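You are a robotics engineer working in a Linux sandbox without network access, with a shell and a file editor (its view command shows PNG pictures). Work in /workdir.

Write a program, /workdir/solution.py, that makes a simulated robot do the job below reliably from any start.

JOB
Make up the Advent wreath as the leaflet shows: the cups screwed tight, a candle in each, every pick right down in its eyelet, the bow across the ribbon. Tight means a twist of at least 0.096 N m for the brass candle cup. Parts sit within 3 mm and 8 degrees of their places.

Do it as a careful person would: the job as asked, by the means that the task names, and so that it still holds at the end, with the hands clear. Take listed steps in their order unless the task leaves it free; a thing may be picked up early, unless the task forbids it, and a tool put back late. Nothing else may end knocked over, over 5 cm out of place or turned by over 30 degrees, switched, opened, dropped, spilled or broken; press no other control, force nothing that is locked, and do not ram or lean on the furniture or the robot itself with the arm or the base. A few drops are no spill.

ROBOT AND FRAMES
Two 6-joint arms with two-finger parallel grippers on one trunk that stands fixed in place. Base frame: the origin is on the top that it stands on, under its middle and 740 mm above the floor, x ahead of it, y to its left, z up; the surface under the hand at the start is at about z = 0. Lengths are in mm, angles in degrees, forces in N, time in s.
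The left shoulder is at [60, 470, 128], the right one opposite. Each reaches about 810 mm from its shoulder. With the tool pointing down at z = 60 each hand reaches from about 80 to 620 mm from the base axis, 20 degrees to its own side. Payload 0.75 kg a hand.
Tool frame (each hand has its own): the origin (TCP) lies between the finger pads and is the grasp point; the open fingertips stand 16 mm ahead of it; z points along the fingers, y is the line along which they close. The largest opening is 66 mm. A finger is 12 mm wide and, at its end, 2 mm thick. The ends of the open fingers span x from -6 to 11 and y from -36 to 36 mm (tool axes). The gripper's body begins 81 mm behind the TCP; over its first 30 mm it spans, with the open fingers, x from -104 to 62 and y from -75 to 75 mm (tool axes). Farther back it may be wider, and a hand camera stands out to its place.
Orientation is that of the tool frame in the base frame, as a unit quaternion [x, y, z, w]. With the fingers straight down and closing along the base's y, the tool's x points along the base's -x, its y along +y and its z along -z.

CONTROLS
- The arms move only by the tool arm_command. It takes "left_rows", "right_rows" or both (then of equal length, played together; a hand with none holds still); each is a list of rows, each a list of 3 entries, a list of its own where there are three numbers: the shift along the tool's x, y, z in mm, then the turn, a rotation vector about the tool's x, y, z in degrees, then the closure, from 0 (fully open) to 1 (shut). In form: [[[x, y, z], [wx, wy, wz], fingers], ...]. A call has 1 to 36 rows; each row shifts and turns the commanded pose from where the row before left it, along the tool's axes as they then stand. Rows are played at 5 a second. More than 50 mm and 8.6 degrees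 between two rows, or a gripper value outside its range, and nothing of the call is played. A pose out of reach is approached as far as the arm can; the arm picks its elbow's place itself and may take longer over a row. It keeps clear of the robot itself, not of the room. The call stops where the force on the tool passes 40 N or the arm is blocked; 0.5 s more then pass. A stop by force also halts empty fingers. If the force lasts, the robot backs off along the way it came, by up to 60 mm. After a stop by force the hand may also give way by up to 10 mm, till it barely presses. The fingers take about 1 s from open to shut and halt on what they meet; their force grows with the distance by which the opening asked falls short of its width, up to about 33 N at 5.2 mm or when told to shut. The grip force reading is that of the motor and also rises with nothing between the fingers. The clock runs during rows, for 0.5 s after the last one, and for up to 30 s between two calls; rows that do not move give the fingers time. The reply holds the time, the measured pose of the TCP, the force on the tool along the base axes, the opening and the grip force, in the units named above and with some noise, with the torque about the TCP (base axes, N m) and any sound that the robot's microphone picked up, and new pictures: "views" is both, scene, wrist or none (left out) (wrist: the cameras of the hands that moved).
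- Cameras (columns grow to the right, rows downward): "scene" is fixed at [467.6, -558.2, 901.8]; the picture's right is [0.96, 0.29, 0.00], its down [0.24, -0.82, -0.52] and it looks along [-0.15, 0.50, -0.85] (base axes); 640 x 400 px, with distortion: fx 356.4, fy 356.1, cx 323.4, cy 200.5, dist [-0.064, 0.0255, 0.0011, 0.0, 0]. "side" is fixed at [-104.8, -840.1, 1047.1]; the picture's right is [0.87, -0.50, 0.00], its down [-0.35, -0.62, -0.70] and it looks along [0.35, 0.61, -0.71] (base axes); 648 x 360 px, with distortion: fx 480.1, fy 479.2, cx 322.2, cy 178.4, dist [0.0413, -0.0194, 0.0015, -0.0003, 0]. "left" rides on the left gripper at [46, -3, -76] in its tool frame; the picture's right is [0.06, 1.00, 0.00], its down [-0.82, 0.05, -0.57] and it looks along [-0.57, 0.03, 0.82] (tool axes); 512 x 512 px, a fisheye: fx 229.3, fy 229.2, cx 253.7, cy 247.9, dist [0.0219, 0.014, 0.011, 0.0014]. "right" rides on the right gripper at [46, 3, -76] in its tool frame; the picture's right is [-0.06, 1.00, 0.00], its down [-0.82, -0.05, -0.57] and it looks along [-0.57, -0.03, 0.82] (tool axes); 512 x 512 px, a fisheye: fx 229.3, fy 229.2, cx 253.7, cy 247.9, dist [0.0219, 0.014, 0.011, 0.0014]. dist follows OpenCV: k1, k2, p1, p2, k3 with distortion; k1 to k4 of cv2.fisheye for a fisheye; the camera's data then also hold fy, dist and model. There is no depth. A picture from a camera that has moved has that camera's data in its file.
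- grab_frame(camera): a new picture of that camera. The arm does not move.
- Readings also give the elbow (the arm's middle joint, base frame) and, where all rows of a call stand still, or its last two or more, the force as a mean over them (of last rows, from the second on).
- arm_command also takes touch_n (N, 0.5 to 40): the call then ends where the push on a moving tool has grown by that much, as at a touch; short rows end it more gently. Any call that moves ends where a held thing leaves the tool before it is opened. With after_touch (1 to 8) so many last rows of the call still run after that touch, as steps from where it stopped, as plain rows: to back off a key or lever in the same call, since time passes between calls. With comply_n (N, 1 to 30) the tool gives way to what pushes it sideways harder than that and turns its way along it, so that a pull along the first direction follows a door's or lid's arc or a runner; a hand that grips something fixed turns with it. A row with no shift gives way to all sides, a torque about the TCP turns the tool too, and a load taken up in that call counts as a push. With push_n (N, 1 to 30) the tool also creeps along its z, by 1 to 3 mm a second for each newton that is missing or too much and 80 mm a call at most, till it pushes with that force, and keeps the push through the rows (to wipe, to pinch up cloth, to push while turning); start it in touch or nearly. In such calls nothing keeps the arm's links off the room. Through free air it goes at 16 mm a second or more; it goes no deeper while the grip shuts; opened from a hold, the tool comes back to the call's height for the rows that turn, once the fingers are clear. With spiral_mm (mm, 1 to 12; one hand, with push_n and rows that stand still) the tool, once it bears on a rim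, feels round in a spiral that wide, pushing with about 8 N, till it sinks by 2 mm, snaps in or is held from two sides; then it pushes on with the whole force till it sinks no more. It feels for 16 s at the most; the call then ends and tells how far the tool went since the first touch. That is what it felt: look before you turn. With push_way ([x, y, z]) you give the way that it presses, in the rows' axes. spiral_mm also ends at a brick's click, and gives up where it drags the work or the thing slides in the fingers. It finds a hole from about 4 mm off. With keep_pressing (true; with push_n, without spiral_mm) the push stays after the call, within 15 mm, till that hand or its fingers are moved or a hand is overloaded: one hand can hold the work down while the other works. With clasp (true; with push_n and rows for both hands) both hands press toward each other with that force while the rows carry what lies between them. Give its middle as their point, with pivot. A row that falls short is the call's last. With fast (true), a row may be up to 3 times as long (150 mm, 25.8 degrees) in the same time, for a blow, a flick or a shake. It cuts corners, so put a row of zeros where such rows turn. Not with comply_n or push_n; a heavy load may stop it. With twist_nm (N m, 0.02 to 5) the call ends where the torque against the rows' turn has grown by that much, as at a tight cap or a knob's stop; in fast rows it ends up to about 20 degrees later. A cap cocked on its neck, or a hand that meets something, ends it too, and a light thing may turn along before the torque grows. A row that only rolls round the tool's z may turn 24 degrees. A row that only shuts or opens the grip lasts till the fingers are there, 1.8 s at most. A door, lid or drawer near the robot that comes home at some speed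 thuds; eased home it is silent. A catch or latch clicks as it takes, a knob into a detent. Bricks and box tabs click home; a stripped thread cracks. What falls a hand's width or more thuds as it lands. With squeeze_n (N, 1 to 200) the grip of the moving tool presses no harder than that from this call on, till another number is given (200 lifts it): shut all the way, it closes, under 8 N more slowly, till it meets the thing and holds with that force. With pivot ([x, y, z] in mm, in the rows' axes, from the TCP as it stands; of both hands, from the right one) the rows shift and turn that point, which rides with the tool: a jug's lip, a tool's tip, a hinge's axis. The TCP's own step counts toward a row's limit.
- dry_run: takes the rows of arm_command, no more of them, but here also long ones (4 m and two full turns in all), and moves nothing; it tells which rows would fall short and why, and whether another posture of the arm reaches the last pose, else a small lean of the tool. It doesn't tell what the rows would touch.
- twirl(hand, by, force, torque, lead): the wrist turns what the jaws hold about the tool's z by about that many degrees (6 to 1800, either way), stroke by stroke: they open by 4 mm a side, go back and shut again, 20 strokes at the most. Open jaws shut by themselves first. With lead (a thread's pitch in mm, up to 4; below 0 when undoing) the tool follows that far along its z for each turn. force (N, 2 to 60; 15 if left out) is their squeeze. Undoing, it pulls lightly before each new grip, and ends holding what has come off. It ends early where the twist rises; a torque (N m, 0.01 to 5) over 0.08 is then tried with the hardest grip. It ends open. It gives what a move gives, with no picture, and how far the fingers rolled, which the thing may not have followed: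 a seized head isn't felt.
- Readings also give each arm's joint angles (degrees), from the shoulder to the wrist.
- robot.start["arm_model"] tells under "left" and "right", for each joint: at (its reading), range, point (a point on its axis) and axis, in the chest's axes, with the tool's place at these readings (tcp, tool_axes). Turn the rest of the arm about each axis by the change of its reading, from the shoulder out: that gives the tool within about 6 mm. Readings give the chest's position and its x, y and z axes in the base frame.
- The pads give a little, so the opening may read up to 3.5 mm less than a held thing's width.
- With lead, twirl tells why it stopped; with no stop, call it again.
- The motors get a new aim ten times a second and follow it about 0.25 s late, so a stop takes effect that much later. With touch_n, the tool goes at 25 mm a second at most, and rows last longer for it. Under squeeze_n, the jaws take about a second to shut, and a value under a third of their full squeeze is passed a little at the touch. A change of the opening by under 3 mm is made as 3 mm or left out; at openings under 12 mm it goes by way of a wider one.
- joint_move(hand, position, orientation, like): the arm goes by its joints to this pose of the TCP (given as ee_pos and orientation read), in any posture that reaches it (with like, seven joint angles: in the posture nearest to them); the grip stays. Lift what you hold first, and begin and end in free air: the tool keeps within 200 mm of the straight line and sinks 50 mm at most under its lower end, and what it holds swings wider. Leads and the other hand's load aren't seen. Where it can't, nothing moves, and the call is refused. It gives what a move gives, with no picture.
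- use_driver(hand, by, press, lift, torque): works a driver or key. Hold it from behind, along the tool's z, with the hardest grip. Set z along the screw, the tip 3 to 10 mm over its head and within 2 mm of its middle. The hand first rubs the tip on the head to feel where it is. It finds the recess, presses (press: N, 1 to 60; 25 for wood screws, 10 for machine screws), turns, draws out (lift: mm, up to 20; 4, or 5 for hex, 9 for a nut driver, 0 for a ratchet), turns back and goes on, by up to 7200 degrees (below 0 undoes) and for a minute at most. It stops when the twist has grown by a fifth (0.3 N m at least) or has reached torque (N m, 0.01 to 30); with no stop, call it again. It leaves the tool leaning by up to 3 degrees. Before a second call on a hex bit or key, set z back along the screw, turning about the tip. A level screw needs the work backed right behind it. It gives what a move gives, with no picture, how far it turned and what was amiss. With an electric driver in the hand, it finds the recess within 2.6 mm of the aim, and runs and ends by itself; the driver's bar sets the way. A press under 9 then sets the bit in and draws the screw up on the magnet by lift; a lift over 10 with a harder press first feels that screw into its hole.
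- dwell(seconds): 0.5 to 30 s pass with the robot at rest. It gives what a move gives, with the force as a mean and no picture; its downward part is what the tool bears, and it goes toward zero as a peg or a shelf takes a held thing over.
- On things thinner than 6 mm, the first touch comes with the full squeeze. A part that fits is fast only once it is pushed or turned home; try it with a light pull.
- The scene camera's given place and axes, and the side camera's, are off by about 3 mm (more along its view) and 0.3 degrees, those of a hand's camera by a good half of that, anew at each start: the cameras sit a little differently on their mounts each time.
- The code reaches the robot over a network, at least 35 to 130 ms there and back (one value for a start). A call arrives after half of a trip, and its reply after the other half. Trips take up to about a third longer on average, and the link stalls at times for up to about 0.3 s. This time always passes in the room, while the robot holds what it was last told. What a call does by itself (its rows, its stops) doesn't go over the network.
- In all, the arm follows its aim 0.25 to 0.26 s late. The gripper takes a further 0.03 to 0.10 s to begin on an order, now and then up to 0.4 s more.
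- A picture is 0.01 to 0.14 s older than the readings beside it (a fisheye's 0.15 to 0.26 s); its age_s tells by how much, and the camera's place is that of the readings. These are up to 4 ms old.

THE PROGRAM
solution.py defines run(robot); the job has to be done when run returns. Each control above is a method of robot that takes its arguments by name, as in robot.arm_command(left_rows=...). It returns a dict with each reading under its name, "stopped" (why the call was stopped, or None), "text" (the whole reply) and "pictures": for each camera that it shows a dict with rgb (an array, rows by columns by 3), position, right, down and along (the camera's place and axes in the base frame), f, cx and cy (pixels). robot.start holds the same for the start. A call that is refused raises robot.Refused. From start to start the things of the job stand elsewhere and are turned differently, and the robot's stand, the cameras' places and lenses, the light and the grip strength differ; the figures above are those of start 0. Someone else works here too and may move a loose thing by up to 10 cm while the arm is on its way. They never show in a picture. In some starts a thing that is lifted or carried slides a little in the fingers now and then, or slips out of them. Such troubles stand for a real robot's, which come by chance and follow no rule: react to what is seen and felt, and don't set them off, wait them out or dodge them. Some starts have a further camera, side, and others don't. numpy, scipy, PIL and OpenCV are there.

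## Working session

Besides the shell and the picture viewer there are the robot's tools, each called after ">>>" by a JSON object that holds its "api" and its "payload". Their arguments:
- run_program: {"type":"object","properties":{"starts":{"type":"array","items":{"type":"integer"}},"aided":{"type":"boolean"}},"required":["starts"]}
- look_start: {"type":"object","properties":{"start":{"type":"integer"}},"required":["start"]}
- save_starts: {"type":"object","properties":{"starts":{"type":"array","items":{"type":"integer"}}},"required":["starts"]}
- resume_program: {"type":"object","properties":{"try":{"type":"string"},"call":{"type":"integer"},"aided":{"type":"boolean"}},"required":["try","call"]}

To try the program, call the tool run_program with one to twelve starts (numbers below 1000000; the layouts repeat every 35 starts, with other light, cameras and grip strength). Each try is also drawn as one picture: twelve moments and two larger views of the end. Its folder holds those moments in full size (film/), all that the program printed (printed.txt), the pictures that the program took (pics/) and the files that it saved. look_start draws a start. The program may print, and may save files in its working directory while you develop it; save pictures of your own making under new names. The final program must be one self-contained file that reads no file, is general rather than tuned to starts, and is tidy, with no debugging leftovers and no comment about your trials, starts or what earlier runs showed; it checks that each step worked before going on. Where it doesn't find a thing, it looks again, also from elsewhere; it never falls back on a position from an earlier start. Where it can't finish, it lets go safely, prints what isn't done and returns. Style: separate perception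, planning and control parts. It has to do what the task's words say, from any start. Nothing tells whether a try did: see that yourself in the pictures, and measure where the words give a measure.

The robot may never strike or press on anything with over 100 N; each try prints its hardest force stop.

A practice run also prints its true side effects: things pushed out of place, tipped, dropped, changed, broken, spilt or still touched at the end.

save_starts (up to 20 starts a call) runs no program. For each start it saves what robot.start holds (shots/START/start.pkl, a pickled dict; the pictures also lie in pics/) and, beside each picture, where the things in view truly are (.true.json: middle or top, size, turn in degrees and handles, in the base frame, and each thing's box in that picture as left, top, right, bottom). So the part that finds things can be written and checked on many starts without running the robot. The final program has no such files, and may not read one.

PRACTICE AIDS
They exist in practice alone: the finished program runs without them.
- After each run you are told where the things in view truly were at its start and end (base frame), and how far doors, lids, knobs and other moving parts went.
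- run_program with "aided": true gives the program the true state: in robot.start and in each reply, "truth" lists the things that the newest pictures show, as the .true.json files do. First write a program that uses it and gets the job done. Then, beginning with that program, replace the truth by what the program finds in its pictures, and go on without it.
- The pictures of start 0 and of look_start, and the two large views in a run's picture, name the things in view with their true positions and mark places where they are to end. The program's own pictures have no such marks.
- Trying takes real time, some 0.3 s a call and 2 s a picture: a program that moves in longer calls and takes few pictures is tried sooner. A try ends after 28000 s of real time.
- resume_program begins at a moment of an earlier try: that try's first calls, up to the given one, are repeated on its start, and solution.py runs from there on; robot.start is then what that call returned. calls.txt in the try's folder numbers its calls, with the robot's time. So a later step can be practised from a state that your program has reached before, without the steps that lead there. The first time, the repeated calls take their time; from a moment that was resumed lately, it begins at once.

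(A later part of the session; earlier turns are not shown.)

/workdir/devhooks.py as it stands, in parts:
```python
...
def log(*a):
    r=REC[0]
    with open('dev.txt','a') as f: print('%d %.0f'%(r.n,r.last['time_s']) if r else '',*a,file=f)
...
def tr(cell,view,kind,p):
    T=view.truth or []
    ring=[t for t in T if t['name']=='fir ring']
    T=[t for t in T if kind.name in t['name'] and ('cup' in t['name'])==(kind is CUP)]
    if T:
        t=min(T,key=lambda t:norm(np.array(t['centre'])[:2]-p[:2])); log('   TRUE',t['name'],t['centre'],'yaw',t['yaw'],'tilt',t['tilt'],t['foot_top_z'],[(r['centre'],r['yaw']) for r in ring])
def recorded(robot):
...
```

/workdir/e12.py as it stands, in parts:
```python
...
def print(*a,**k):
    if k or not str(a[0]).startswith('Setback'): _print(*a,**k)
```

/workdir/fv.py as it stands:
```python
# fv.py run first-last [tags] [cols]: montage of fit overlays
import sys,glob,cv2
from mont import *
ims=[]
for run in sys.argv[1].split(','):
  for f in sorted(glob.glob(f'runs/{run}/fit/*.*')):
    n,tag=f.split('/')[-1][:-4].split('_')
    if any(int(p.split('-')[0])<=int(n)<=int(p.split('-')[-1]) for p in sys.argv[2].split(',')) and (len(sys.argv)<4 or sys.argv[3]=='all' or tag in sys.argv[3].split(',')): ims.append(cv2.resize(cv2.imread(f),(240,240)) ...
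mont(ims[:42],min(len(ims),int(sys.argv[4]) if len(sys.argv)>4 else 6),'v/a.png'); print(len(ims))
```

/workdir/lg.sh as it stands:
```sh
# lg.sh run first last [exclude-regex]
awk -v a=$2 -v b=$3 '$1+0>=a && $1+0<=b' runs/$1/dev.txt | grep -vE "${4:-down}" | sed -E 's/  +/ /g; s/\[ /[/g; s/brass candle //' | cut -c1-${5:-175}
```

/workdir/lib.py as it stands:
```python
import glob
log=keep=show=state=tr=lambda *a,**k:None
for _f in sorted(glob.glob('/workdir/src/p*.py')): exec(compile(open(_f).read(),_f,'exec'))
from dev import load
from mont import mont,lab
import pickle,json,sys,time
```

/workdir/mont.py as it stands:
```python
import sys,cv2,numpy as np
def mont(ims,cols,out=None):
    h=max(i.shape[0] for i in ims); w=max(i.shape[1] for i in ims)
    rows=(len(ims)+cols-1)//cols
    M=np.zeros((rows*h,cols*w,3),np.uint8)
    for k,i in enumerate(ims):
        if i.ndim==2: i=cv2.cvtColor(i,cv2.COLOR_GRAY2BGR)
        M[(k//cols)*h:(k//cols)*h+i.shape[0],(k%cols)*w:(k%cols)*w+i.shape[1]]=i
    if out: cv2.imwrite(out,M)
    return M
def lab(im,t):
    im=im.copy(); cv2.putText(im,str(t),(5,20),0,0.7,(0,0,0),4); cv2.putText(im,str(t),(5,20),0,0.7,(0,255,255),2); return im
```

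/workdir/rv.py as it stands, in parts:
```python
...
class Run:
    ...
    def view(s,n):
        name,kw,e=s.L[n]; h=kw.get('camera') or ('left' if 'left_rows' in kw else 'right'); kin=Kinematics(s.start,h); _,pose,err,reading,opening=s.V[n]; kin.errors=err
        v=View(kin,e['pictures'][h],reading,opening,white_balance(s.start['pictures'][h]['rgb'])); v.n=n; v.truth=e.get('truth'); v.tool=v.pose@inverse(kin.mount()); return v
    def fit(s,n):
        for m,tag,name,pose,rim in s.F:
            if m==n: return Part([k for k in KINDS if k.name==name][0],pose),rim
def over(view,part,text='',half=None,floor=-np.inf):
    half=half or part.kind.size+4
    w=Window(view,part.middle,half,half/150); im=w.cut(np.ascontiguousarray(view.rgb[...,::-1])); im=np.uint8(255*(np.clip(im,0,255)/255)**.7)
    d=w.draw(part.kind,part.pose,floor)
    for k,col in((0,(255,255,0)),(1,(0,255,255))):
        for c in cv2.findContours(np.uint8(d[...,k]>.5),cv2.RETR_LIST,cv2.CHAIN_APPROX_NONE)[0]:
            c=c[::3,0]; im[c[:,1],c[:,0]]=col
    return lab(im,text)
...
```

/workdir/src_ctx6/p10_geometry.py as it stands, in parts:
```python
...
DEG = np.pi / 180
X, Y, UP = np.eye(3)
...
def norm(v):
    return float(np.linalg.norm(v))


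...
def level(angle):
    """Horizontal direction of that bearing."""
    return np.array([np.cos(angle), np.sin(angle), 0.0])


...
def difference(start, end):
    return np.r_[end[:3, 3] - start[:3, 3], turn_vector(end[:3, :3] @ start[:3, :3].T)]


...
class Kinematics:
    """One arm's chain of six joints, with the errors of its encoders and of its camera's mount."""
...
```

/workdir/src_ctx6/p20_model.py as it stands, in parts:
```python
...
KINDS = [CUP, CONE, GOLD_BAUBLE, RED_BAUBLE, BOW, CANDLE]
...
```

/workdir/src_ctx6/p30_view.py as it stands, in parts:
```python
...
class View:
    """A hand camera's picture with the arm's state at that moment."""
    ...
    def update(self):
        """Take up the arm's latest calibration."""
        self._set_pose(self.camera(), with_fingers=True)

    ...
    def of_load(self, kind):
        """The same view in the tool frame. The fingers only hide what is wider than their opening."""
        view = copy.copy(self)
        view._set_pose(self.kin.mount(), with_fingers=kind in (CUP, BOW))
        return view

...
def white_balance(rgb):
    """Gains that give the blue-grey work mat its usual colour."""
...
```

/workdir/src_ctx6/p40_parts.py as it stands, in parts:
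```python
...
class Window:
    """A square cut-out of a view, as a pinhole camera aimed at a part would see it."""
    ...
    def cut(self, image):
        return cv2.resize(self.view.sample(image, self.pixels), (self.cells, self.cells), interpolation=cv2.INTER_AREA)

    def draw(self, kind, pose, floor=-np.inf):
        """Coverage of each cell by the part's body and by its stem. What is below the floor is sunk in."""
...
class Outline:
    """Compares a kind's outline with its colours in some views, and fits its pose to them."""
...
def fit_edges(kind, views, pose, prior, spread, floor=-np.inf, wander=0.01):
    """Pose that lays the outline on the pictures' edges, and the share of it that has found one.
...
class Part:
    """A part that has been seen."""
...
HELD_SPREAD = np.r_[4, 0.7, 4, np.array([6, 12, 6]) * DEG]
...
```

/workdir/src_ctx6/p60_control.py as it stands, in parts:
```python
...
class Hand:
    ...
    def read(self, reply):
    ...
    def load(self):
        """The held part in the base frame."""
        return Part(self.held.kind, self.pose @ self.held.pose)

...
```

```bash
cd /workdir && python - <<'E' | head -50
import pickle,numpy as np
np.set_printoptions(precision=1,suppress=True,linewidth=200)
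P=pickle.load(open('/tmp/pk.pkl','rb'))
f=lambda a:' '.join('%.1f'%x for x in a); f0=lambda a:' '.join('%.0f'%x for x in a)
for kind,top in(('cup',51.5),('pine cone',45),('gold bauble',45),('red bauble',45),('bow',45),('candle',77)):
    free=[];end=[];ab=[]
    for p in P:
        if p['kind']!=kind or not p['tilt']<10: continue
        z=p['g'][:,2]-p['g'][-1,2]+p['foot']; F=p['F'][:-1,2]; m=z>top+1
        ab+=list(F[m]); 
        if m.sum()>0 and not m[-1]: end.append(F[-1]-F[m].mean())
    print(kind,'free F',np.percentile(ab,[0,2,50,98,100]),'end dF',np.percentile(end,[0,10,50,90,100]))
for kind in ('pine cone','gold bauble','candle'):
  print(kind)
  for p in [p for p in P if p['kind']==kind][1::9][:7]: print(' ',p['run'],p['n'],p['foot'],'T',p['tilt'],'z',f(p['g'][:,2]),'| F',f0(p['F'][:,2]))
E
```

```text
cup free F [-1.7 -0.9  0.5  1.7  2. ] end dF [-0.6  1.3  6.6  9.5 11.9]
pine cone free F [-0.9 -0.3  1.   1.9  2.1] end dF [ 0.   1.8  4.4  8.6 10.5]
gold bauble free F [-0.3  0.1  1.1  2.5  2.6] end dF [ 0.2  2.4  4.8  8.9 11. ]
red bauble free F [-0.1 -0.1  1.1  2.3  2.5] end dF [ 2.7  4.6  6.9  9.  11.1]
bow free F [-0.5 -0.3  0.8  1.4  1.5] end dF [-0.6  0.1  7.4 11.1 13.1]
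candle free F [-1.3 -1.2  0.5  5.9  6.4] end dF [-0.9 -0.2  2.4  7.1  9.9]
pine cone
  0 1072 25.0 T 2 z 8.6 4.1 1.5 -0.6 -3.1 -6.4 -7.7 -12.0 -16.2 -18.9 -19.1 | F 0 1 2 2 1 1 2 2 0 2 10 8
  0 1196 39.0 T 20 z 8.0 4.2 1.3 -1.5 -1.6 -1.8 | F 1 2 1 3 4 4 3
  0 1296 44.0 T 2 z 6.3 4.3 0.6 -0.2 -0.8 -0.6 | F 0 0 0 2 3 5 4
  1 1033 26.0 T 2 z 8.1 3.3 1.4 -1.9 -2.4 -3.6 -7.2 -10.6 -14.6 -18.8 -19.6 | F 1 2 1 1 0 3 1 2 1 1 11 10
  12 1136 38.0 T 19 z 6.1 2.7 1.7 -0.5 -3.0 -2.6 | F 1 1 1 1 4 4 3
  16 803 40.0 T 1 z 9.3 5.6 2.7 -0.1 -1.9 -3.2 -3.6 | F 1 1 1 1 1 2 2 1
  2 732 41.0 T 12 z 7.3 3.1 0.5 -2.1 -2.7 -3.0 | F 1 1 0 1 4 6 6
gold bauble
  0 1410 26.0 T 0 z 8.0 4.3 2.0 -0.3 -2.9 -5.2 -6.6 -9.4 -13.3 -16.5 -18.2 | F 2 2 1 0 3 3 1 2 2 1 6 6
  2 830 41.0 T 3 z 7.8 3.2 0.4 -0.6 -0.8 | F 3 2 2 4 5 4
  2 973 39.0 T 15 z 7.9 4.0 1.6 -0.8 -2.6 -2.8 | F 2 2 1 1 3 6 5
  23 955 41.0 T 9 z 6.4 4.9 2.8 -0.3 -0.1 | F 2 1 2 7 6 7
  3 789 26.0 T 2 z 7.1 3.5 0.7 -3.5 -5.7 -8.1 -10.9 -15.7 -18.5 -18.6 | F 1 1 1 2 -0 1 2 2 4 10 9
  8 1136 42.0 T 6 z 6.4 3.0 1.6 -0.2 -0.2 | F 1 2 2 3 4 4
  8 1331 42.0 T 7 z 8.6 3.9 0.5 -0.7 -0.8 | F 2 0 0 4 4 3
candle
  0 1661 78.0 T 1 z 8.9 4.3 4.3 5.4 | F -1 0 -1 0 0
  0 1840 57.0 T 4 z 16.0 16.2 | F 9 10 10
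  1 1443 57.0 T 1 z 8.8 6.0 2.0 -0.2 -2.9 -5.3 -7.1 -10.9 -14.0 -16.5 | F 0 0 -0 0 1 1 1 0 1 0 1
  16 1394 76.0 T 1 z 7.7 5.0 4.7 2.1 1.9 | F 0 1 -1 1 1 1
  3 1033 56.0 T 2 z 9.5 5.3 2.9 0.9 -1.8 -4.2 -5.5 -7.2 -11.2 -15.2 -17.5 -17.3 | F 2 0 1 2 4 1 1 1 1 1 5 7 7
  7 1371 57.0 T 1 z 6.6 6.1 3.1 -1.2 -2.0 -6.4 -9.5 -12.0 -17.4 -16.5 | F 0 1 1 2 1 2 0 0 4 6 6
```

```bash
cd /workdir && cat > pk3.py <<'E'
import sys,re,glob,numpy as np
num=lambda s:np.array([float(x) for x in re.findall(r'-?\d+\.?\d*',s)])
for d in sorted(glob.glob('runs/%s_*'%sys.argv[1])):
    L=open(d+'/dev.txt').read().split('\n'); s=None
    for i,l in enumerate(L+['0 0 ===== end']):
        if '=====' in l:
            if s: print(s)
            s=(d[14:]+' '+l.split()[0]+' '+l.split()[-1]) if sys.argv[2] in l else None
        if s is None: continue
        if ' grasp ' in l: s+=' %s%.0f'%(l.split()[3][0],float(l.split()[-1]))
        if 'handover' in l: s+=' HO'
        if 'held moved' in l: m=num(l.split('[')[1]); s+=' |%.0f'%np.linalg.norm(m[3:6])
        if ' poke ' in l:
            m=num(l.split('[')[1]); t=re.match(r'.*tilt (\d+) \[(.*?),',L[i+1]); s+=' (%.1f %.1f %s)'%(m[0],m[1],'%.0f'%float(t[2])+('T'+t[1] if int(t[1])>3 else '') if t else '?')
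E
python pk3.py 022 "pine" | cut -c1-260 | head -20; python pk3.py 022 "red" | cut -c1-200| head -20
```

```text
0 1026 6 r25 |1 (1.3 0.1 42) (3.4 -0.1 25)
0 1081 9 r25 |1 (0.8 0.1 49) (-2.1 0.3 49) (-2.8 -0.9 43) |1 (-0.3 -0.0 43T5) (1.7 0.2 41T9) (0.4 -1.5 42T10) (-1.7 -0.0 41T14) (0.5 0.9 40T17) (3.1 -0.0 39T20) (1.4 -1.1 39T23) |28 (1.1 -0.3 41T5) (2.7 1.6 49T6) (-2.0 -0.7 43T5) |1 (-0.3 -1.1 43T4) (1.3 0.2 4
1 896 6 r25 |1 (-0.5 -1.0 44) (0.2 -0.1 26)
1 950 9 r25 |1 (-0.3 -0.5 42) (2.1 -0.4 42) (0.5 0.7 40) |0 (0.0 -0.2 42) (2.6 0.5 26)
12 986 6 r25 |1 (-0.1 0.3 26)
12 1031 9 r25 |1 (-0.4 0.7 43) (1.8 -0.5 48) (-1.7 0.2 43) |1 (0.2 -0.3 42T6) (1.4 0.5 41T8) (1.9 -0.6 40T14) (-1.8 0.1 39T17) (3.4 0.1 38T19) (-0.9 1.6 37T22) (1.5 1.5 36T26) |29 (0.0 -0.4 42) (2.4 -0.2 26)
16 693 6 r25 |1 (-0.8 0.2 38) (1.7 0.3 42) (0.3 -1.2 38) |1 (0.1 -0.1 26)
16 772 9 r25 |1 (-0.3 -0.2 40) (2.5 0.6 42) (1.7 -0.8 26)
2 598 6 r25 |2 (-0.4 -0.3 26)
2 643 9 r25 |8 (-0.0 0.3 43) (2.4 -0.4 43) (1.7 0.9 43T4) |4 (-0.1 -0.7 43T4) (1.8 -0.1 42T7) (4.2 0.1 41T12) (0.5 0.6 40T18) (2.7 1.0 38T24) |26 (0.3 0.4 26)
23 718 6 r25 |1 (-0.2 -0.9 26)
23 762 9 r25 |1 (0.8 0.4 48) (-1.9 0.5 50) (-3.0 0.5 52) |1 (-0.5 -0.9 45) (-0.0 0.5 26)
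3 595 6 r25 |1 (0.6 0.4 26)
3 639 9 r25 |1 (-0.5 -0.7 42) (2.7 -0.1 26)
7 689 6 r25 |1 (-0.6 -1.1 26)
7 734 9 r25 |2 (-0.0 -0.2 26)
8 913 6 r25 |6 (-0.3 -0.1 38T5) (2.6 -0.4 28)
8 977 9 r42 |44 (-0.8 -0.1 51T30) (1.2 0.0 24T40)
0 1426 5 r25 |0 (-1.0 0.4 41) (1.3 -0.7 41) (2.3 0.8 28)
0 1490 10 r25 |1 (-0.1 -0.0 26)
1 1128 5 r25 |1 (0.4 -0.9 41) (0.1 0.3 26)
1 1182 10 r25 |1 (-0.7 -0.0 26)
12 1294 5 r25 |3 (-0.5 0.6 40) (2.1 -0.4 26)
12 1348 10 r25 |0 (-0.5 -0.6 26)
16 936 5 r25 |1 (-0.0 -0.8 41) (2.0 0.1 29)
16 988 10 r25 |1 (-0.4 0.7 43) (1.7 -0.3 41) (0.8 -0.7 48) |1 (-0.5 -0.0 26)
2 1074 5 r25 |1 (-0.2 -0.5 26)
2 1118 10 r25 |1 (-0.4 -0.2 26)
23 1133 5 r72
23 1202 10 r52 |3
3 798 5 r25 |1 (0.7 -0.6 41) (2.9 -0.4 40T5) (1.6 0.3 27)
3 864 10 r25 |0 (0.5 0.1 26)
7 1030 5 r25 |1 (0.1 -0.4 26)
7 1072 10 r25 |1 (-0.1 -0.5 26)
8 1616 5 r25 |1 (-0.2 -0.3 26)
8 1660 10 r25 |1 (-0.4 0.4 26)
```

```bash
cd /workdir && cat > pk4.py <<'E'
from rv import *
ims=[]
for a in sys.argv[1:]:
    run,lo,hi=a.split(':'); r=Run(run)
    for m,tag,name,pose,rim in r.F:
        if int(lo)<=m<=int(hi) and tag in('poke','above','held'):
            v=r.view(m); p,_=r.fit(m)
            if tag=='held': p=Part(p.kind,v.tool@p.pose); rim=p.tip
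            w=Window(v,rim+3*UP,16,16/100); im=w.cut(np.ascontiguousarray(v.rgb[...,::-1])); im=np.uint8(255*(np.clip(im,0,255)/255)**.6)
            d=w.draw(p.kind,p.pose)
            for c in cv2.findContours(np.uint8(d.sum(2)>.5),cv2.RETR_LIST,cv2.CHAIN_APPROX_NONE)[0]: c=c[::4,0]; im[c[:,1],c[:,0]]=(0,255,255)
            if tag!='held':
                c=(rim+np.array([level(a)*6 for a in np.arange(36)*np.pi/18])-w.eye)@w.rotation; c=np.int32(c[:,:2]*w.focal/c[:,2:]+w.cells/2).clip(0,w.cells-1); im[c[:,1],c[:,0]]=(255,0,255)
            t=min([t for t in v.truth if name in t['name']],key=lambda t:norm(t['centre']-p.middle))
            ims.append(lab(im,'%d %s z%d T%d'%(m,tag,t['foot_top_z'][0],t['tilt'])))
mont(ims[:30],6,'v/a.png')
E
python pk4.py 022_start1:950:1040 022_start3:639:700 022_start3:798:860 022_start16:936:985 022_start12:1294:1345; sed -n 135,252p src/p30_view.py | grep -n -A32 "^def measure_seat(" | cut -d- -f2- | head -60
```

```text
52:def measure_seat(view, point, outline):
    """Pixel of the middle of a fitting near the point, or None. Its outline is its radius along each spoke."""
    steps = np.arange(-4, 4.01, 0.25)
    design = np.column_stack([SPOKES[:, :2], np.ones(32)])
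    point = np.array(point)
    for _ in range(3):
        pixels = view.project(point + SPOKES[:, None] * (outline[:, None] + steps)[..., None])
        whiteness = view.sample(view.rgb, pixels).min(2)
        glaring = (whiteness[:, :8].min(1) > 190) & (outline > 10)
        profiles = np.where(glaring[:, None], ramp(whiteness, 140, 70) * view.sample(view.seen, pixels),
                            view.sample(view.evidence("fitting"), pixels))
        sums = np.cumsum(profiles, axis=1)
        last = np.minimum(sums.argmax(1), len(steps) - 2)
        good = (2 * sums.max(1) - sums[:, -1] > 8) & (last > 1) & (last < len(steps) - 3) & (profiles != 0).all(1)
        if good.sum() < 10:
            return None
        before, after = profiles[np.arange(32), last], profiles[np.arange(32), last + 1]
        edges = steps[last] + 0.25 * np.clip(before / np.maximum(before - after, 1e-3), 0, 1)
        weights = good.astype(float)
        for _ in range(6):
            fit = np.linalg.solve((design.T * weights) @ design + np.diag([0.01, 0.01, 0.5]), (design.T * weights) @ edges)
            weights = good / (1 + ((edges - design @ fit) / 0.4) ** 2)
        point[:2] += fit[:2]
    return view.project(point) if weights.sum() > 15 and abs(fit[2]) < 2 else None


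def measure_seats(view, ring, mounted, scale=1.0):
    """Pixels of those free seats that are seen clearly near the guess."""
    found, points = {}, seat_points(ring)
    points[:, :2] = ring[:2] + scale * (points[:, :2] - ring[:2])
    for seat in free_seats(mounted):
        under_ribbon = (seat == RIBBON_EYELET) & (np.abs(SPOKES @ level(ring[2])) > 0.8)
        pixel = measure_seat(view, points[seat], scale * np.where(under_ribbon, 6.9, 14.5 if seat in STUDS else 8.1))
```

View /workdir/v/a.png

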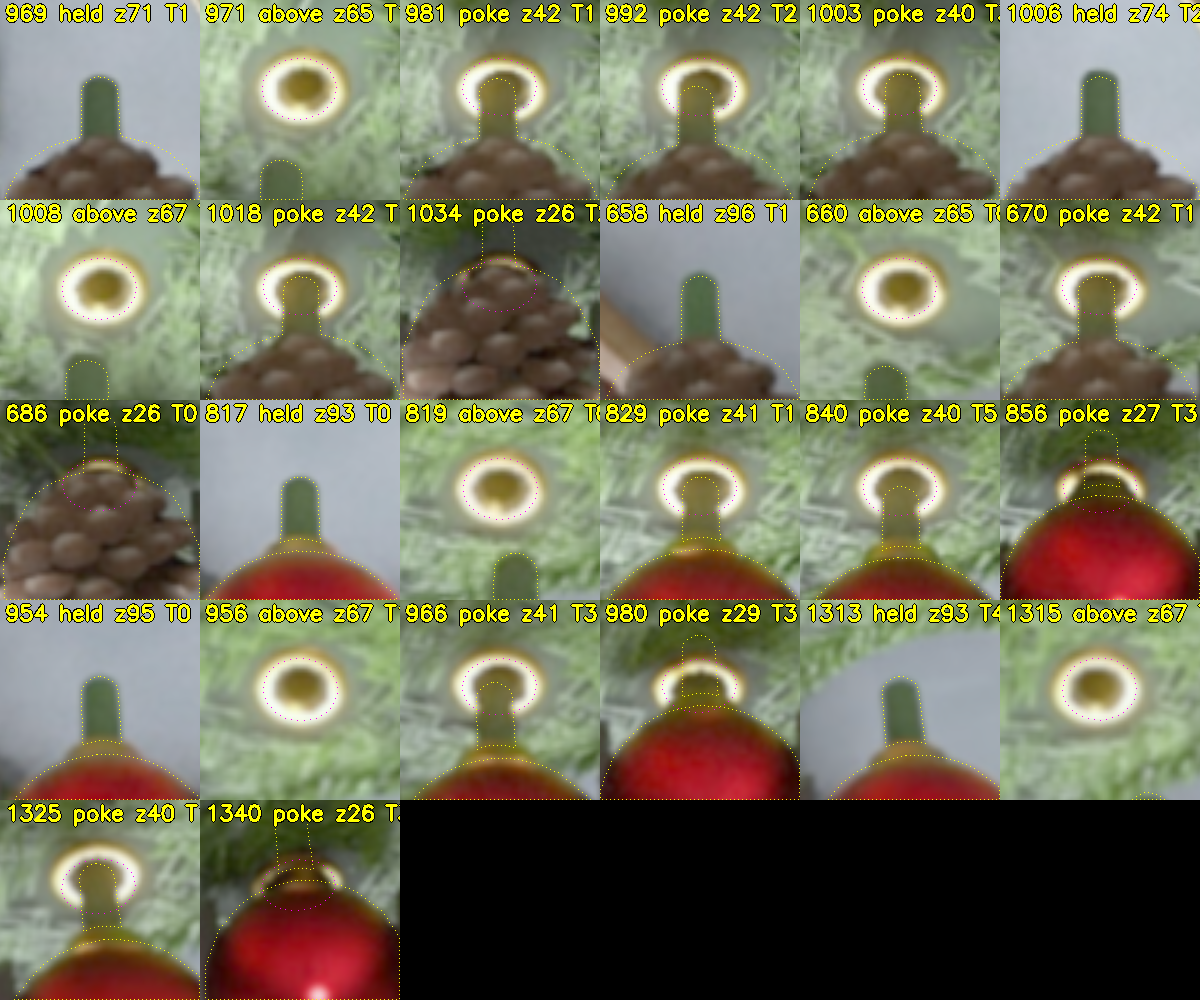

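```bash
cd /workdir && cat > pk5.py <<'E'
import sys,re,glob,numpy as np
from scipy.optimize import minimize
num=lambda s:np.array([float(x) for x in re.findall(r'-?\d+\.?\d*',s)])
S={}
for d in sorted(sum([glob.glob('runs/%s_*'%a) for a in sys.argv[1:]],[])):
    L=open(d+'/dev.txt').read().split('\n'); cur=None
    for i,l in enumerate(L):
        if '=====' in l: kind=l.split()[-2]
        if ' examine ' in l: up=' T0 ' in l
        if ' grasp ' in l: cur=[]; up and S.setdefault(kind,[]).append(cur); ok=True
        if ' poke ' in l and ok:
            m=num(l.split('[')[1]); t=re.match(r'.*tilt (\d+) \[(.*?),',L[i+1])
            if not t: continue
            z=float(t[2]); lo,hi={'cup':(48,52),'candle':(68,76)}.get(kind,(33,44))
            if z<=hi: cur.append((*m[:3],z<=lo,z))
            ok=int(t[1])<4 and z>lo
g=np.random.default_rng(0).standard_t(5,(4000,2))
for k,Q in S.items():
    Q=[np.array(q) for q in Q if q]
    def nll(p):
        h=p[:2]+g*np.exp(p[2:4]); t=0
        for q in Q:
            P=.01+.98/(1+np.exp((np.linalg.norm(h[:,None]-q[:,:2],axis=2)-p[4])/.15)); t-=np.log(np.where(q[:,3]>0,P,1-P).prod(1).mean())
        return t
    r=minimize(nll,[.5,0,0,-.5,1.2],method='Nelder-Mead'); p=r.x
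    print(k,len(Q),'bias',p[:2].round(1),'sd',np.exp(p[2:4]).round(1),'r %.1f'%p[4],'miss z',np.percentile(np.concatenate([q[q[:,3]==0,2] for q in Q]),[10,50,90]).round(1),'in z',np.percentile(np.concatenate([q[q[:,3]>0,2] for q in Q]),[10,50,90]).round(1))
for q in S['cup'][:36:2]: print(' '.join('(%.1f %.1f %.1f:%.0f)'%(*x[:3],x[4]) for x in q)[:150])
E
python pk5.py 022 2>&1 | grep -v -i "warn\|P=" | head -30
```

```text
cup 34 bias [0.2 0.7] sd [1. 0.] r 1.7 miss z [-0.5  0.5  2.1] in z [-5.1 -3.8 -3.1]
cone 17 bias [ 1.  -0.2] sd [1.3 0. ] r 1.0 miss z [-3.3 -1.8 -0.5] in z [-19.6 -18.4 -17.2]
bauble 31 bias [0.2 0.1] sd [0.9 0.7] r 1.6 miss z [-2.7 -1.7 -0.8] in z [-19.  -17.6 -16. ]
bow 7 bias [-0.1  0.4] sd [0.3 0. ] r 1.0 miss z [-6.1 -1.7  0.6] in z [-18.1 -16.  -14.5]
candle 26 bias [-0.8  3.6] sd [0.  0.7] r 4.8 miss z [-1.1  1.   2. ] in z [-18.  -16.8 -15.2]
(0.1 4.4 4.2:52) (-4.5 2.0 2.4:51)

(-0.2 5.6 0.5:51) (0.2 0.1 -0.3:50) (0.5 4.9 0.8:51) (-1.3 1.0 0.9:51) (1.2 0.3 -3.5:47)
(0.2 5.2 0.1:51) (0.9 -0.4 0.7:50)
(0.0 5.7 0.1:51) (-0.0 -0.1 -4.4:47)
(0.1 5.6 1.9:51) (1.3 -0.2 1.7:50) (0.9 0.8 2.1:50)
(-0.2 4.9 0.5:51) (0.0 -0.6 -0.5:50) (-1.2 0.2 0.4:51) (1.7 0.3 -3.8:47)
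(-1.5 -0.3 -4.4:47)
(1.7 5.3 0.1:51) (-0.6 -0.1 -4.0:47)
(-0.3 4.9 -0.2:51) (0.5 0.3 -4.4:47)
(1.9 5.4 1.2:51) (-0.9 -0.2 1.5:50)
(0.2 4.6 1.9:52) (-1.6 0.1 -3.2:47)
(-0.3 6.2 0.8:51) (-0.3 -0.1 -3.7:47)
(-0.0 4.7 0.3:51) (0.8 -0.4 -3.0:47)
(0.1 4.9 -0.5:51) (-0.7 0.3 -5.1:47)
(0.1 5.8 1.4:51) (-0.8 0.3 -3.1:47)
(1.2 4.9 1.2:51) (-0.6 -1.1 -0.5:49)
(1.0 5.7 1.0:51) (-1.0 0.5 -3.4:47)
```

```bash
cd /workdir && cat > mkh.py <<'E'
# collect held views of picks: (run, n, kind, view, logged pose, tool, true tilt at that view, first look?)
from rv import *
import re
H=[];D=[]
for d in sorted(glob.glob('runs/%s_*'%sys.argv[1])):
    r=Run(d[5:]); last=None
    for m,tag,name,pose,rim in r.F:
        if tag in('held','done'):
            nm,kw,e=r.L[m]; h='left' if 'left_rows' in kw else 'right'; v=r.view(m)
            mid=(v.tool@pose if tag=='held' else pose)[:3,3]
            T=[t for t in v.truth if name in t['name'] and ('cup' in t['name'])==(name=='cup')]
            t=min(T,key=lambda t:norm(t['centre']-mid)) if T else None
            (H if tag=='held' else D).append(dict(run=d[5:],n=m,kind=name,pose=pose,t=t,first=last=='hover',pic=e['pictures'][h],kin=v.kin,reading=v.reading,opening=v.opening,bal=white_balance(r.start['pictures'][h]['rgb']),tool=v.tool))
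        last=tag
for X in H+D: X['kin']=X['kin'].__dict__|{'lens':X['kin'].lens.__dict__}
pickle.dump((H,D),open('cache/held%s.pkl'%sys.argv[1],'wb')); print(len(H),len(D))
E
python mkh.py 022; cat >> rv.py <<'E'
def unpack(X):
    kin=Kinematics.__new__(Kinematics); kin.__dict__.update(X['kin']); L=[c for c in globals().values() if isinstance(c,type) and hasattr(c,'pixels')][0]; kin.lens=L.__new__(L); kin.lens.__dict__.update(X['kin']['lens'])
    return View(kin,X['pic'],X['reading'],X['opening'],X['bal']),Part([k for k in KINDS if k.name==X['kind']][0],X['pose'])
E
cat > t40.py <<'E'
from rv import *
H,_=pickle.load(open('cache/held022.pkl','rb')); o={}; seq=[]
for X in H:
    if X['kind'] in('cup','candle','bow'): continue
    v,p=unpack(X); vs=[v.of_load(p.kind)]
    if Part(p.kind,X['tool']@p.pose).tilt>5*DEG: continue
    S=HELD_SPREAD*(0.1,0.5,0.1,.5,1,.5)
    pose=Outline(p.kind,vs,p.middle,1.0,12).fit(p.pose,p.pose,S); pose,_=fit_edges(p.kind,vs,pose,p.pose,S)
    d=difference(p.pose,pose); T=Part(p.kind,X['tool']@pose).tilt/DEG
    free,_=fit_edges(p.kind,vs,pose,p.pose,HELD_SPREAD); f=difference(p.pose,free)
    if X['t']['tilt']<=1: o.setdefault(X['kind'],[]).append([d[4]/DEG,f[0],f[2],f[4]/DEG])
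    else: seq.append('%s%d/%.0f'%(X['kind'][0],X['t']['tilt'],T))
for k,v in o.items(): print(k,len(v),np.mean(v,0),np.std(v,0))
print(*seq)
E
python t40.py | head
```

```text
177 142
pine cone 14 [-1.7 -1.4  1.9  0.9] [6.4 1.2 1.3 7.2]
red bauble 16 [ 0.2  0.3 -0.9 -0.2] [0.4 0.3 1.  0.3]
gold bauble 12 [ 0.1  0.2 -0.5 -0.1] [0.3 0.3 0.6 0.3]
p2/2 p4/4 p5/1 g3/3 g4/4 p2/3 p4/6 r4/4 p2/13 r2/2 p5/9 g6/5 g2/5 g8/13 g2/2 g6/5 g5/5 g2/3 p2/3 g3/3 g8/12 g7/6 g4/4 g7/6 g22/21 g3/3
```

```bash
cd /workdir && cat > t41.py <<'E'
from rv import *
H,D=pickle.load(open('cache/held022.pkl','rb')); ims=[]
for X in [X for X in H if X['kind']=='pine cone' and X['t']['tilt']<=1][::5]+[X for X in H if X['kind']=='pine cone' and X['run'].endswith('t8')][-1:]:
    v,p=unpack(X); ims.append(over(v.of_load(p.kind),p,'%s %d T%d'%(X['run'][4:],X['n'],X['t']['tilt'])))
r=Run('022_start7')
for m,tag,name,*_ in r.F:
    if tag=='examine' and name=='pine cone' and len(ims)<7 and m>734: ims.append(over(r.view(m),r.fit(m)[0],str(m)))
X=[X for X in D if X['kind']=='pine cone' and X['run'].endswith('t8')][-1]; ims.append(over(*unpack(X),'done'))
mont(ims,4,'v/a.png')
E
python t41.py; sh lg.sh 022_start8 984 1000 | head -8
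```

```text
984 1763 examine pine cone [361.6 -348.9 27.3] T71 q0.57
984 1763 TRUE pine cone pick [352.0, -348.0, 26.0] yaw 94.0 tilt 70 [-2.0, 54.0] [([348.0, -12.0, 32.0], -97.0)]
984 1763 grasp right cost 2.4 -3.0 42.0
987 1772 hover pine cone [360.5 -350.5 24.3] T71 q0.75
990 1776 at [-0.1 -0.5 -0.4]
991 1777 closed r [361. -350.3 31.4] F [0.1 -0.4 1.3] op 27.6 21.3 
995 1786 held moved [-8.3 -0.3 10.5 7.5 -27. 34. ] tip [-2.7 5.5 51.7] op 27.6
995 1786 held pine cone [-10.1 -0.3 14.9] T166 q0.58
```

View /workdir/v/a.png

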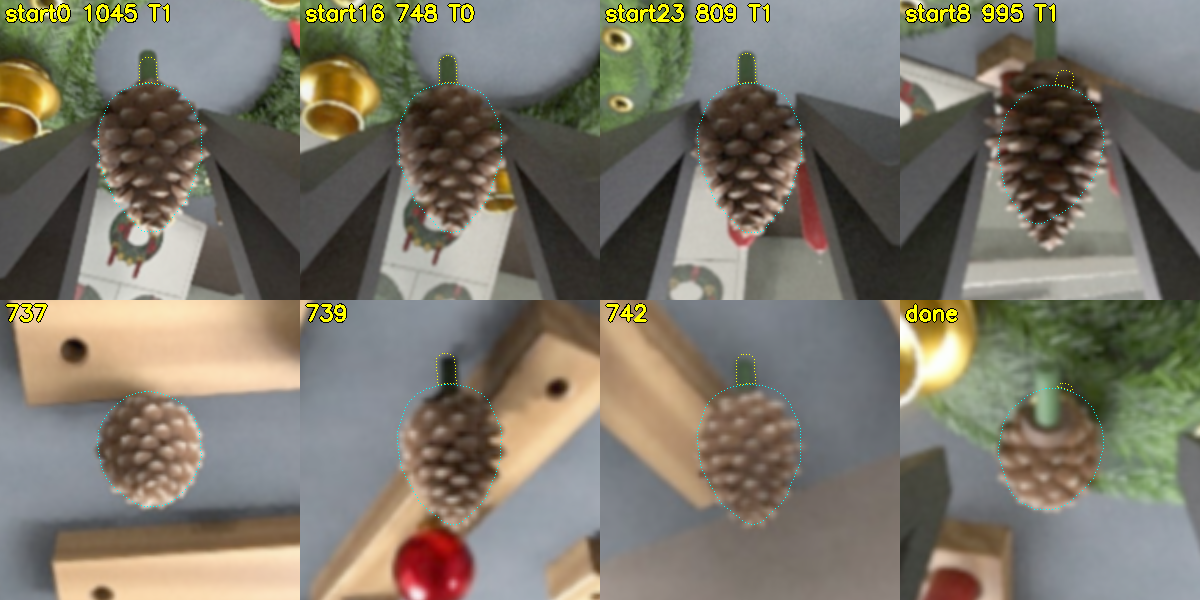

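```bash
cd /workdir && sh lg.sh 022_start7 866 879 "down|TRUE| at " 120| head -8; sh lg.sh 022_start8 1095 1225 "down| at |seat|examine|hover" 105 | grep -v "TRUE.*tilt [0-4] " | head -32; python fv.py 022_start7 867-879 all >/dev/null; cp v/a.png v/a1.png; python - <<'E'
import glob,cv2
from mont import *
ims=[]
for run,rs in(('7',[(867,879)]),('8',[(1200,1225),(1470,1491)]),('23',[(1005,1033)])):
  for f in sorted(glob.glob(f'runs/022_start{run}/fit/*.*')):
    n,tag=f.split('/')[-1][:-4].split('_')
    if any(a<=int(n)<=b for a,b in rs) and tag in('hover','held'): ims.append(cv2.resize(cv2.imread(f),(200,200)))
mont(ims[:18],6,'v/a.png')
E
```

```text
866 1509 examine gold bauble [584.9 -422.1 11.7] T76 q0.83
866 1509 grasp right cost 8.5 0.0 42.0
870 1522 hover gold bauble [587.8 -420.8 8.7] T76 q0.84
874 1528 closed r [585.5 -418.5 18.5] F [-2.4 -0.4 1.8] op 27.1 25.9 
879 1542 held moved [-1.9 -0.2 -1.2 -2.4 0. 2.8] tip [21.7 2.1 32.5] op 27.1
879 1542 held gold bauble [-2.4 -0.2 5.9] T138 q0.78
879 1542 TROUBLE the gold bauble is not seen clearly in the hand
1100 1949 poke 0 [-0.3 0. -1.4] end [0.3 1.4] [-0.8 0.3 4.4] 28.3
1111 1960 poke 1 [1.5 0.3 -1.6] end [0.1 1.5] [-0.2 0.2 5.6] 28.3
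1122 1970 poke 2 [2.6 -0.5 -1.6] end [0.6 2.4] [0.6 1.4 7. ] 28.3
1123 1971 TRUE gold bauble pick [444.0, 3.0, 68.0] yaw -47.0 tilt 5 [40.0, 95.0] [([350.0, -11.0, 32.0], 
1126 1976 held moved [0.3 0.1 0. 0.2 0.2 -0.1] tip [15.6 -0.2 39.4] op 28.3
1126 1976 held gold bauble [0.3 0. 6.8] T155 q0.80
1136 1987 poke 0 [-0.3 -0.4 -0.2] end [-0.1 0.1] [-4.2 -3.2 4.1] 28.3
1137 1987 TRUE gold bauble pick [442.0, -1.0, 69.0] yaw -47.0 tilt 6 [42.0, 97.0] [([350.0, -11.0, 32.0],
1147 1997 poke 1 [1. -0.3 1.8] end [0. -0.] [-0.2 0.9 0.9] 28.3
1148 1998 TRUE gold bauble pick [443.0, -1.0, 71.0] yaw -47.0 tilt 6 [44.0, 99.0] [([350.0, -11.0, 32.0],
1157 2007 poke 2 [-2. -0.3 -0.4] end [0.9 3.4] [1.6 3.6 8.6] 28.3
1158 2008 TRUE gold bauble pick [442.0, -1.0, 69.0] yaw -47.0 tilt 11 [41.0, 98.0] [([350.0, -11.0, 32.0]
1167 2018 poke 3 [-0.1 0.7 -1.5] end [0.2 2.5] [2.1 2.2 7.3] 28.3
1168 2018 TRUE gold bauble pick [441.0, 0.0, 69.0] yaw -46.0 tilt 16 [39.0, 99.0] [([350.0, -11.0, 32.0],
1178 2028 poke 4 [1.7 0.3 -1.5] end [1. 2.5] [-0.6 0.4 3.9] 28.3
1179 2029 TRUE gold bauble pick [443.0, 1.0, 69.0] yaw -46.0 tilt 20 [38.0, 100.0] [([350.0, -11.0, 32.0]
1189 2039 poke 5 [3.1 -0.7 -2.8] end [0.2 1.4] [-0.1 1.2 4.2] 28.3
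1190 2040 TRUE gold bauble pick [443.0, 0.0, 68.0] yaw -45.0 tilt 24 [36.0, 100.0] [([350.0, -11.0, 32.0]
1201 2051 poke 6 [-0. -1.7 -3.7] end [1.4 3. ] [-1. 1.2 4.3] 28.3
1202 2052 TRUE gold bauble pick [444.0, -2.0, 67.0] yaw -44.0 tilt 28 [35.0, 100.0] [([350.0, -11.0, 32.0
1205 2056 held moved [0.1 0. -0.7 -0.5 29.3 0.3] tip [29.7 0.2 26.9] op 28.3
1205 2056 held gold bauble [0.4 0.1 6.1] T125 q0.82
1207 2058 held moved [-0. -0. 0. -0.5 0.1 -0.3] tip [29.7 0.2 26.9] op 28.3
1207 2058 held gold bauble [0.4 0. 6.1] T125 q0.82
1207 2058 handover to left -29.0 119.99999999999999 [290. -0. 130.] [52.1 24.8 81.3 36.7 64.1 71. ]
1215 2074 closed l [262.8 24.3 128.9] F [-1.2 2.6 0.2] op 4.6 21.0 
1221 2083 held moved [-22.3 5.6 25.1 -37.2 -14.8 5.5] tip [-12.3 0.3 42.1] op 4.6
1221 2083 held gold bauble [-47.1 5.6 49.4] T78 q0.43
1221 2083 handover to right 0.0 33.0 [290. -0. 130.] [65. 14.2 97.2 -5. 34.3 4.7]
1225 2091 TROUBLE the gold bauble is not where it was
```

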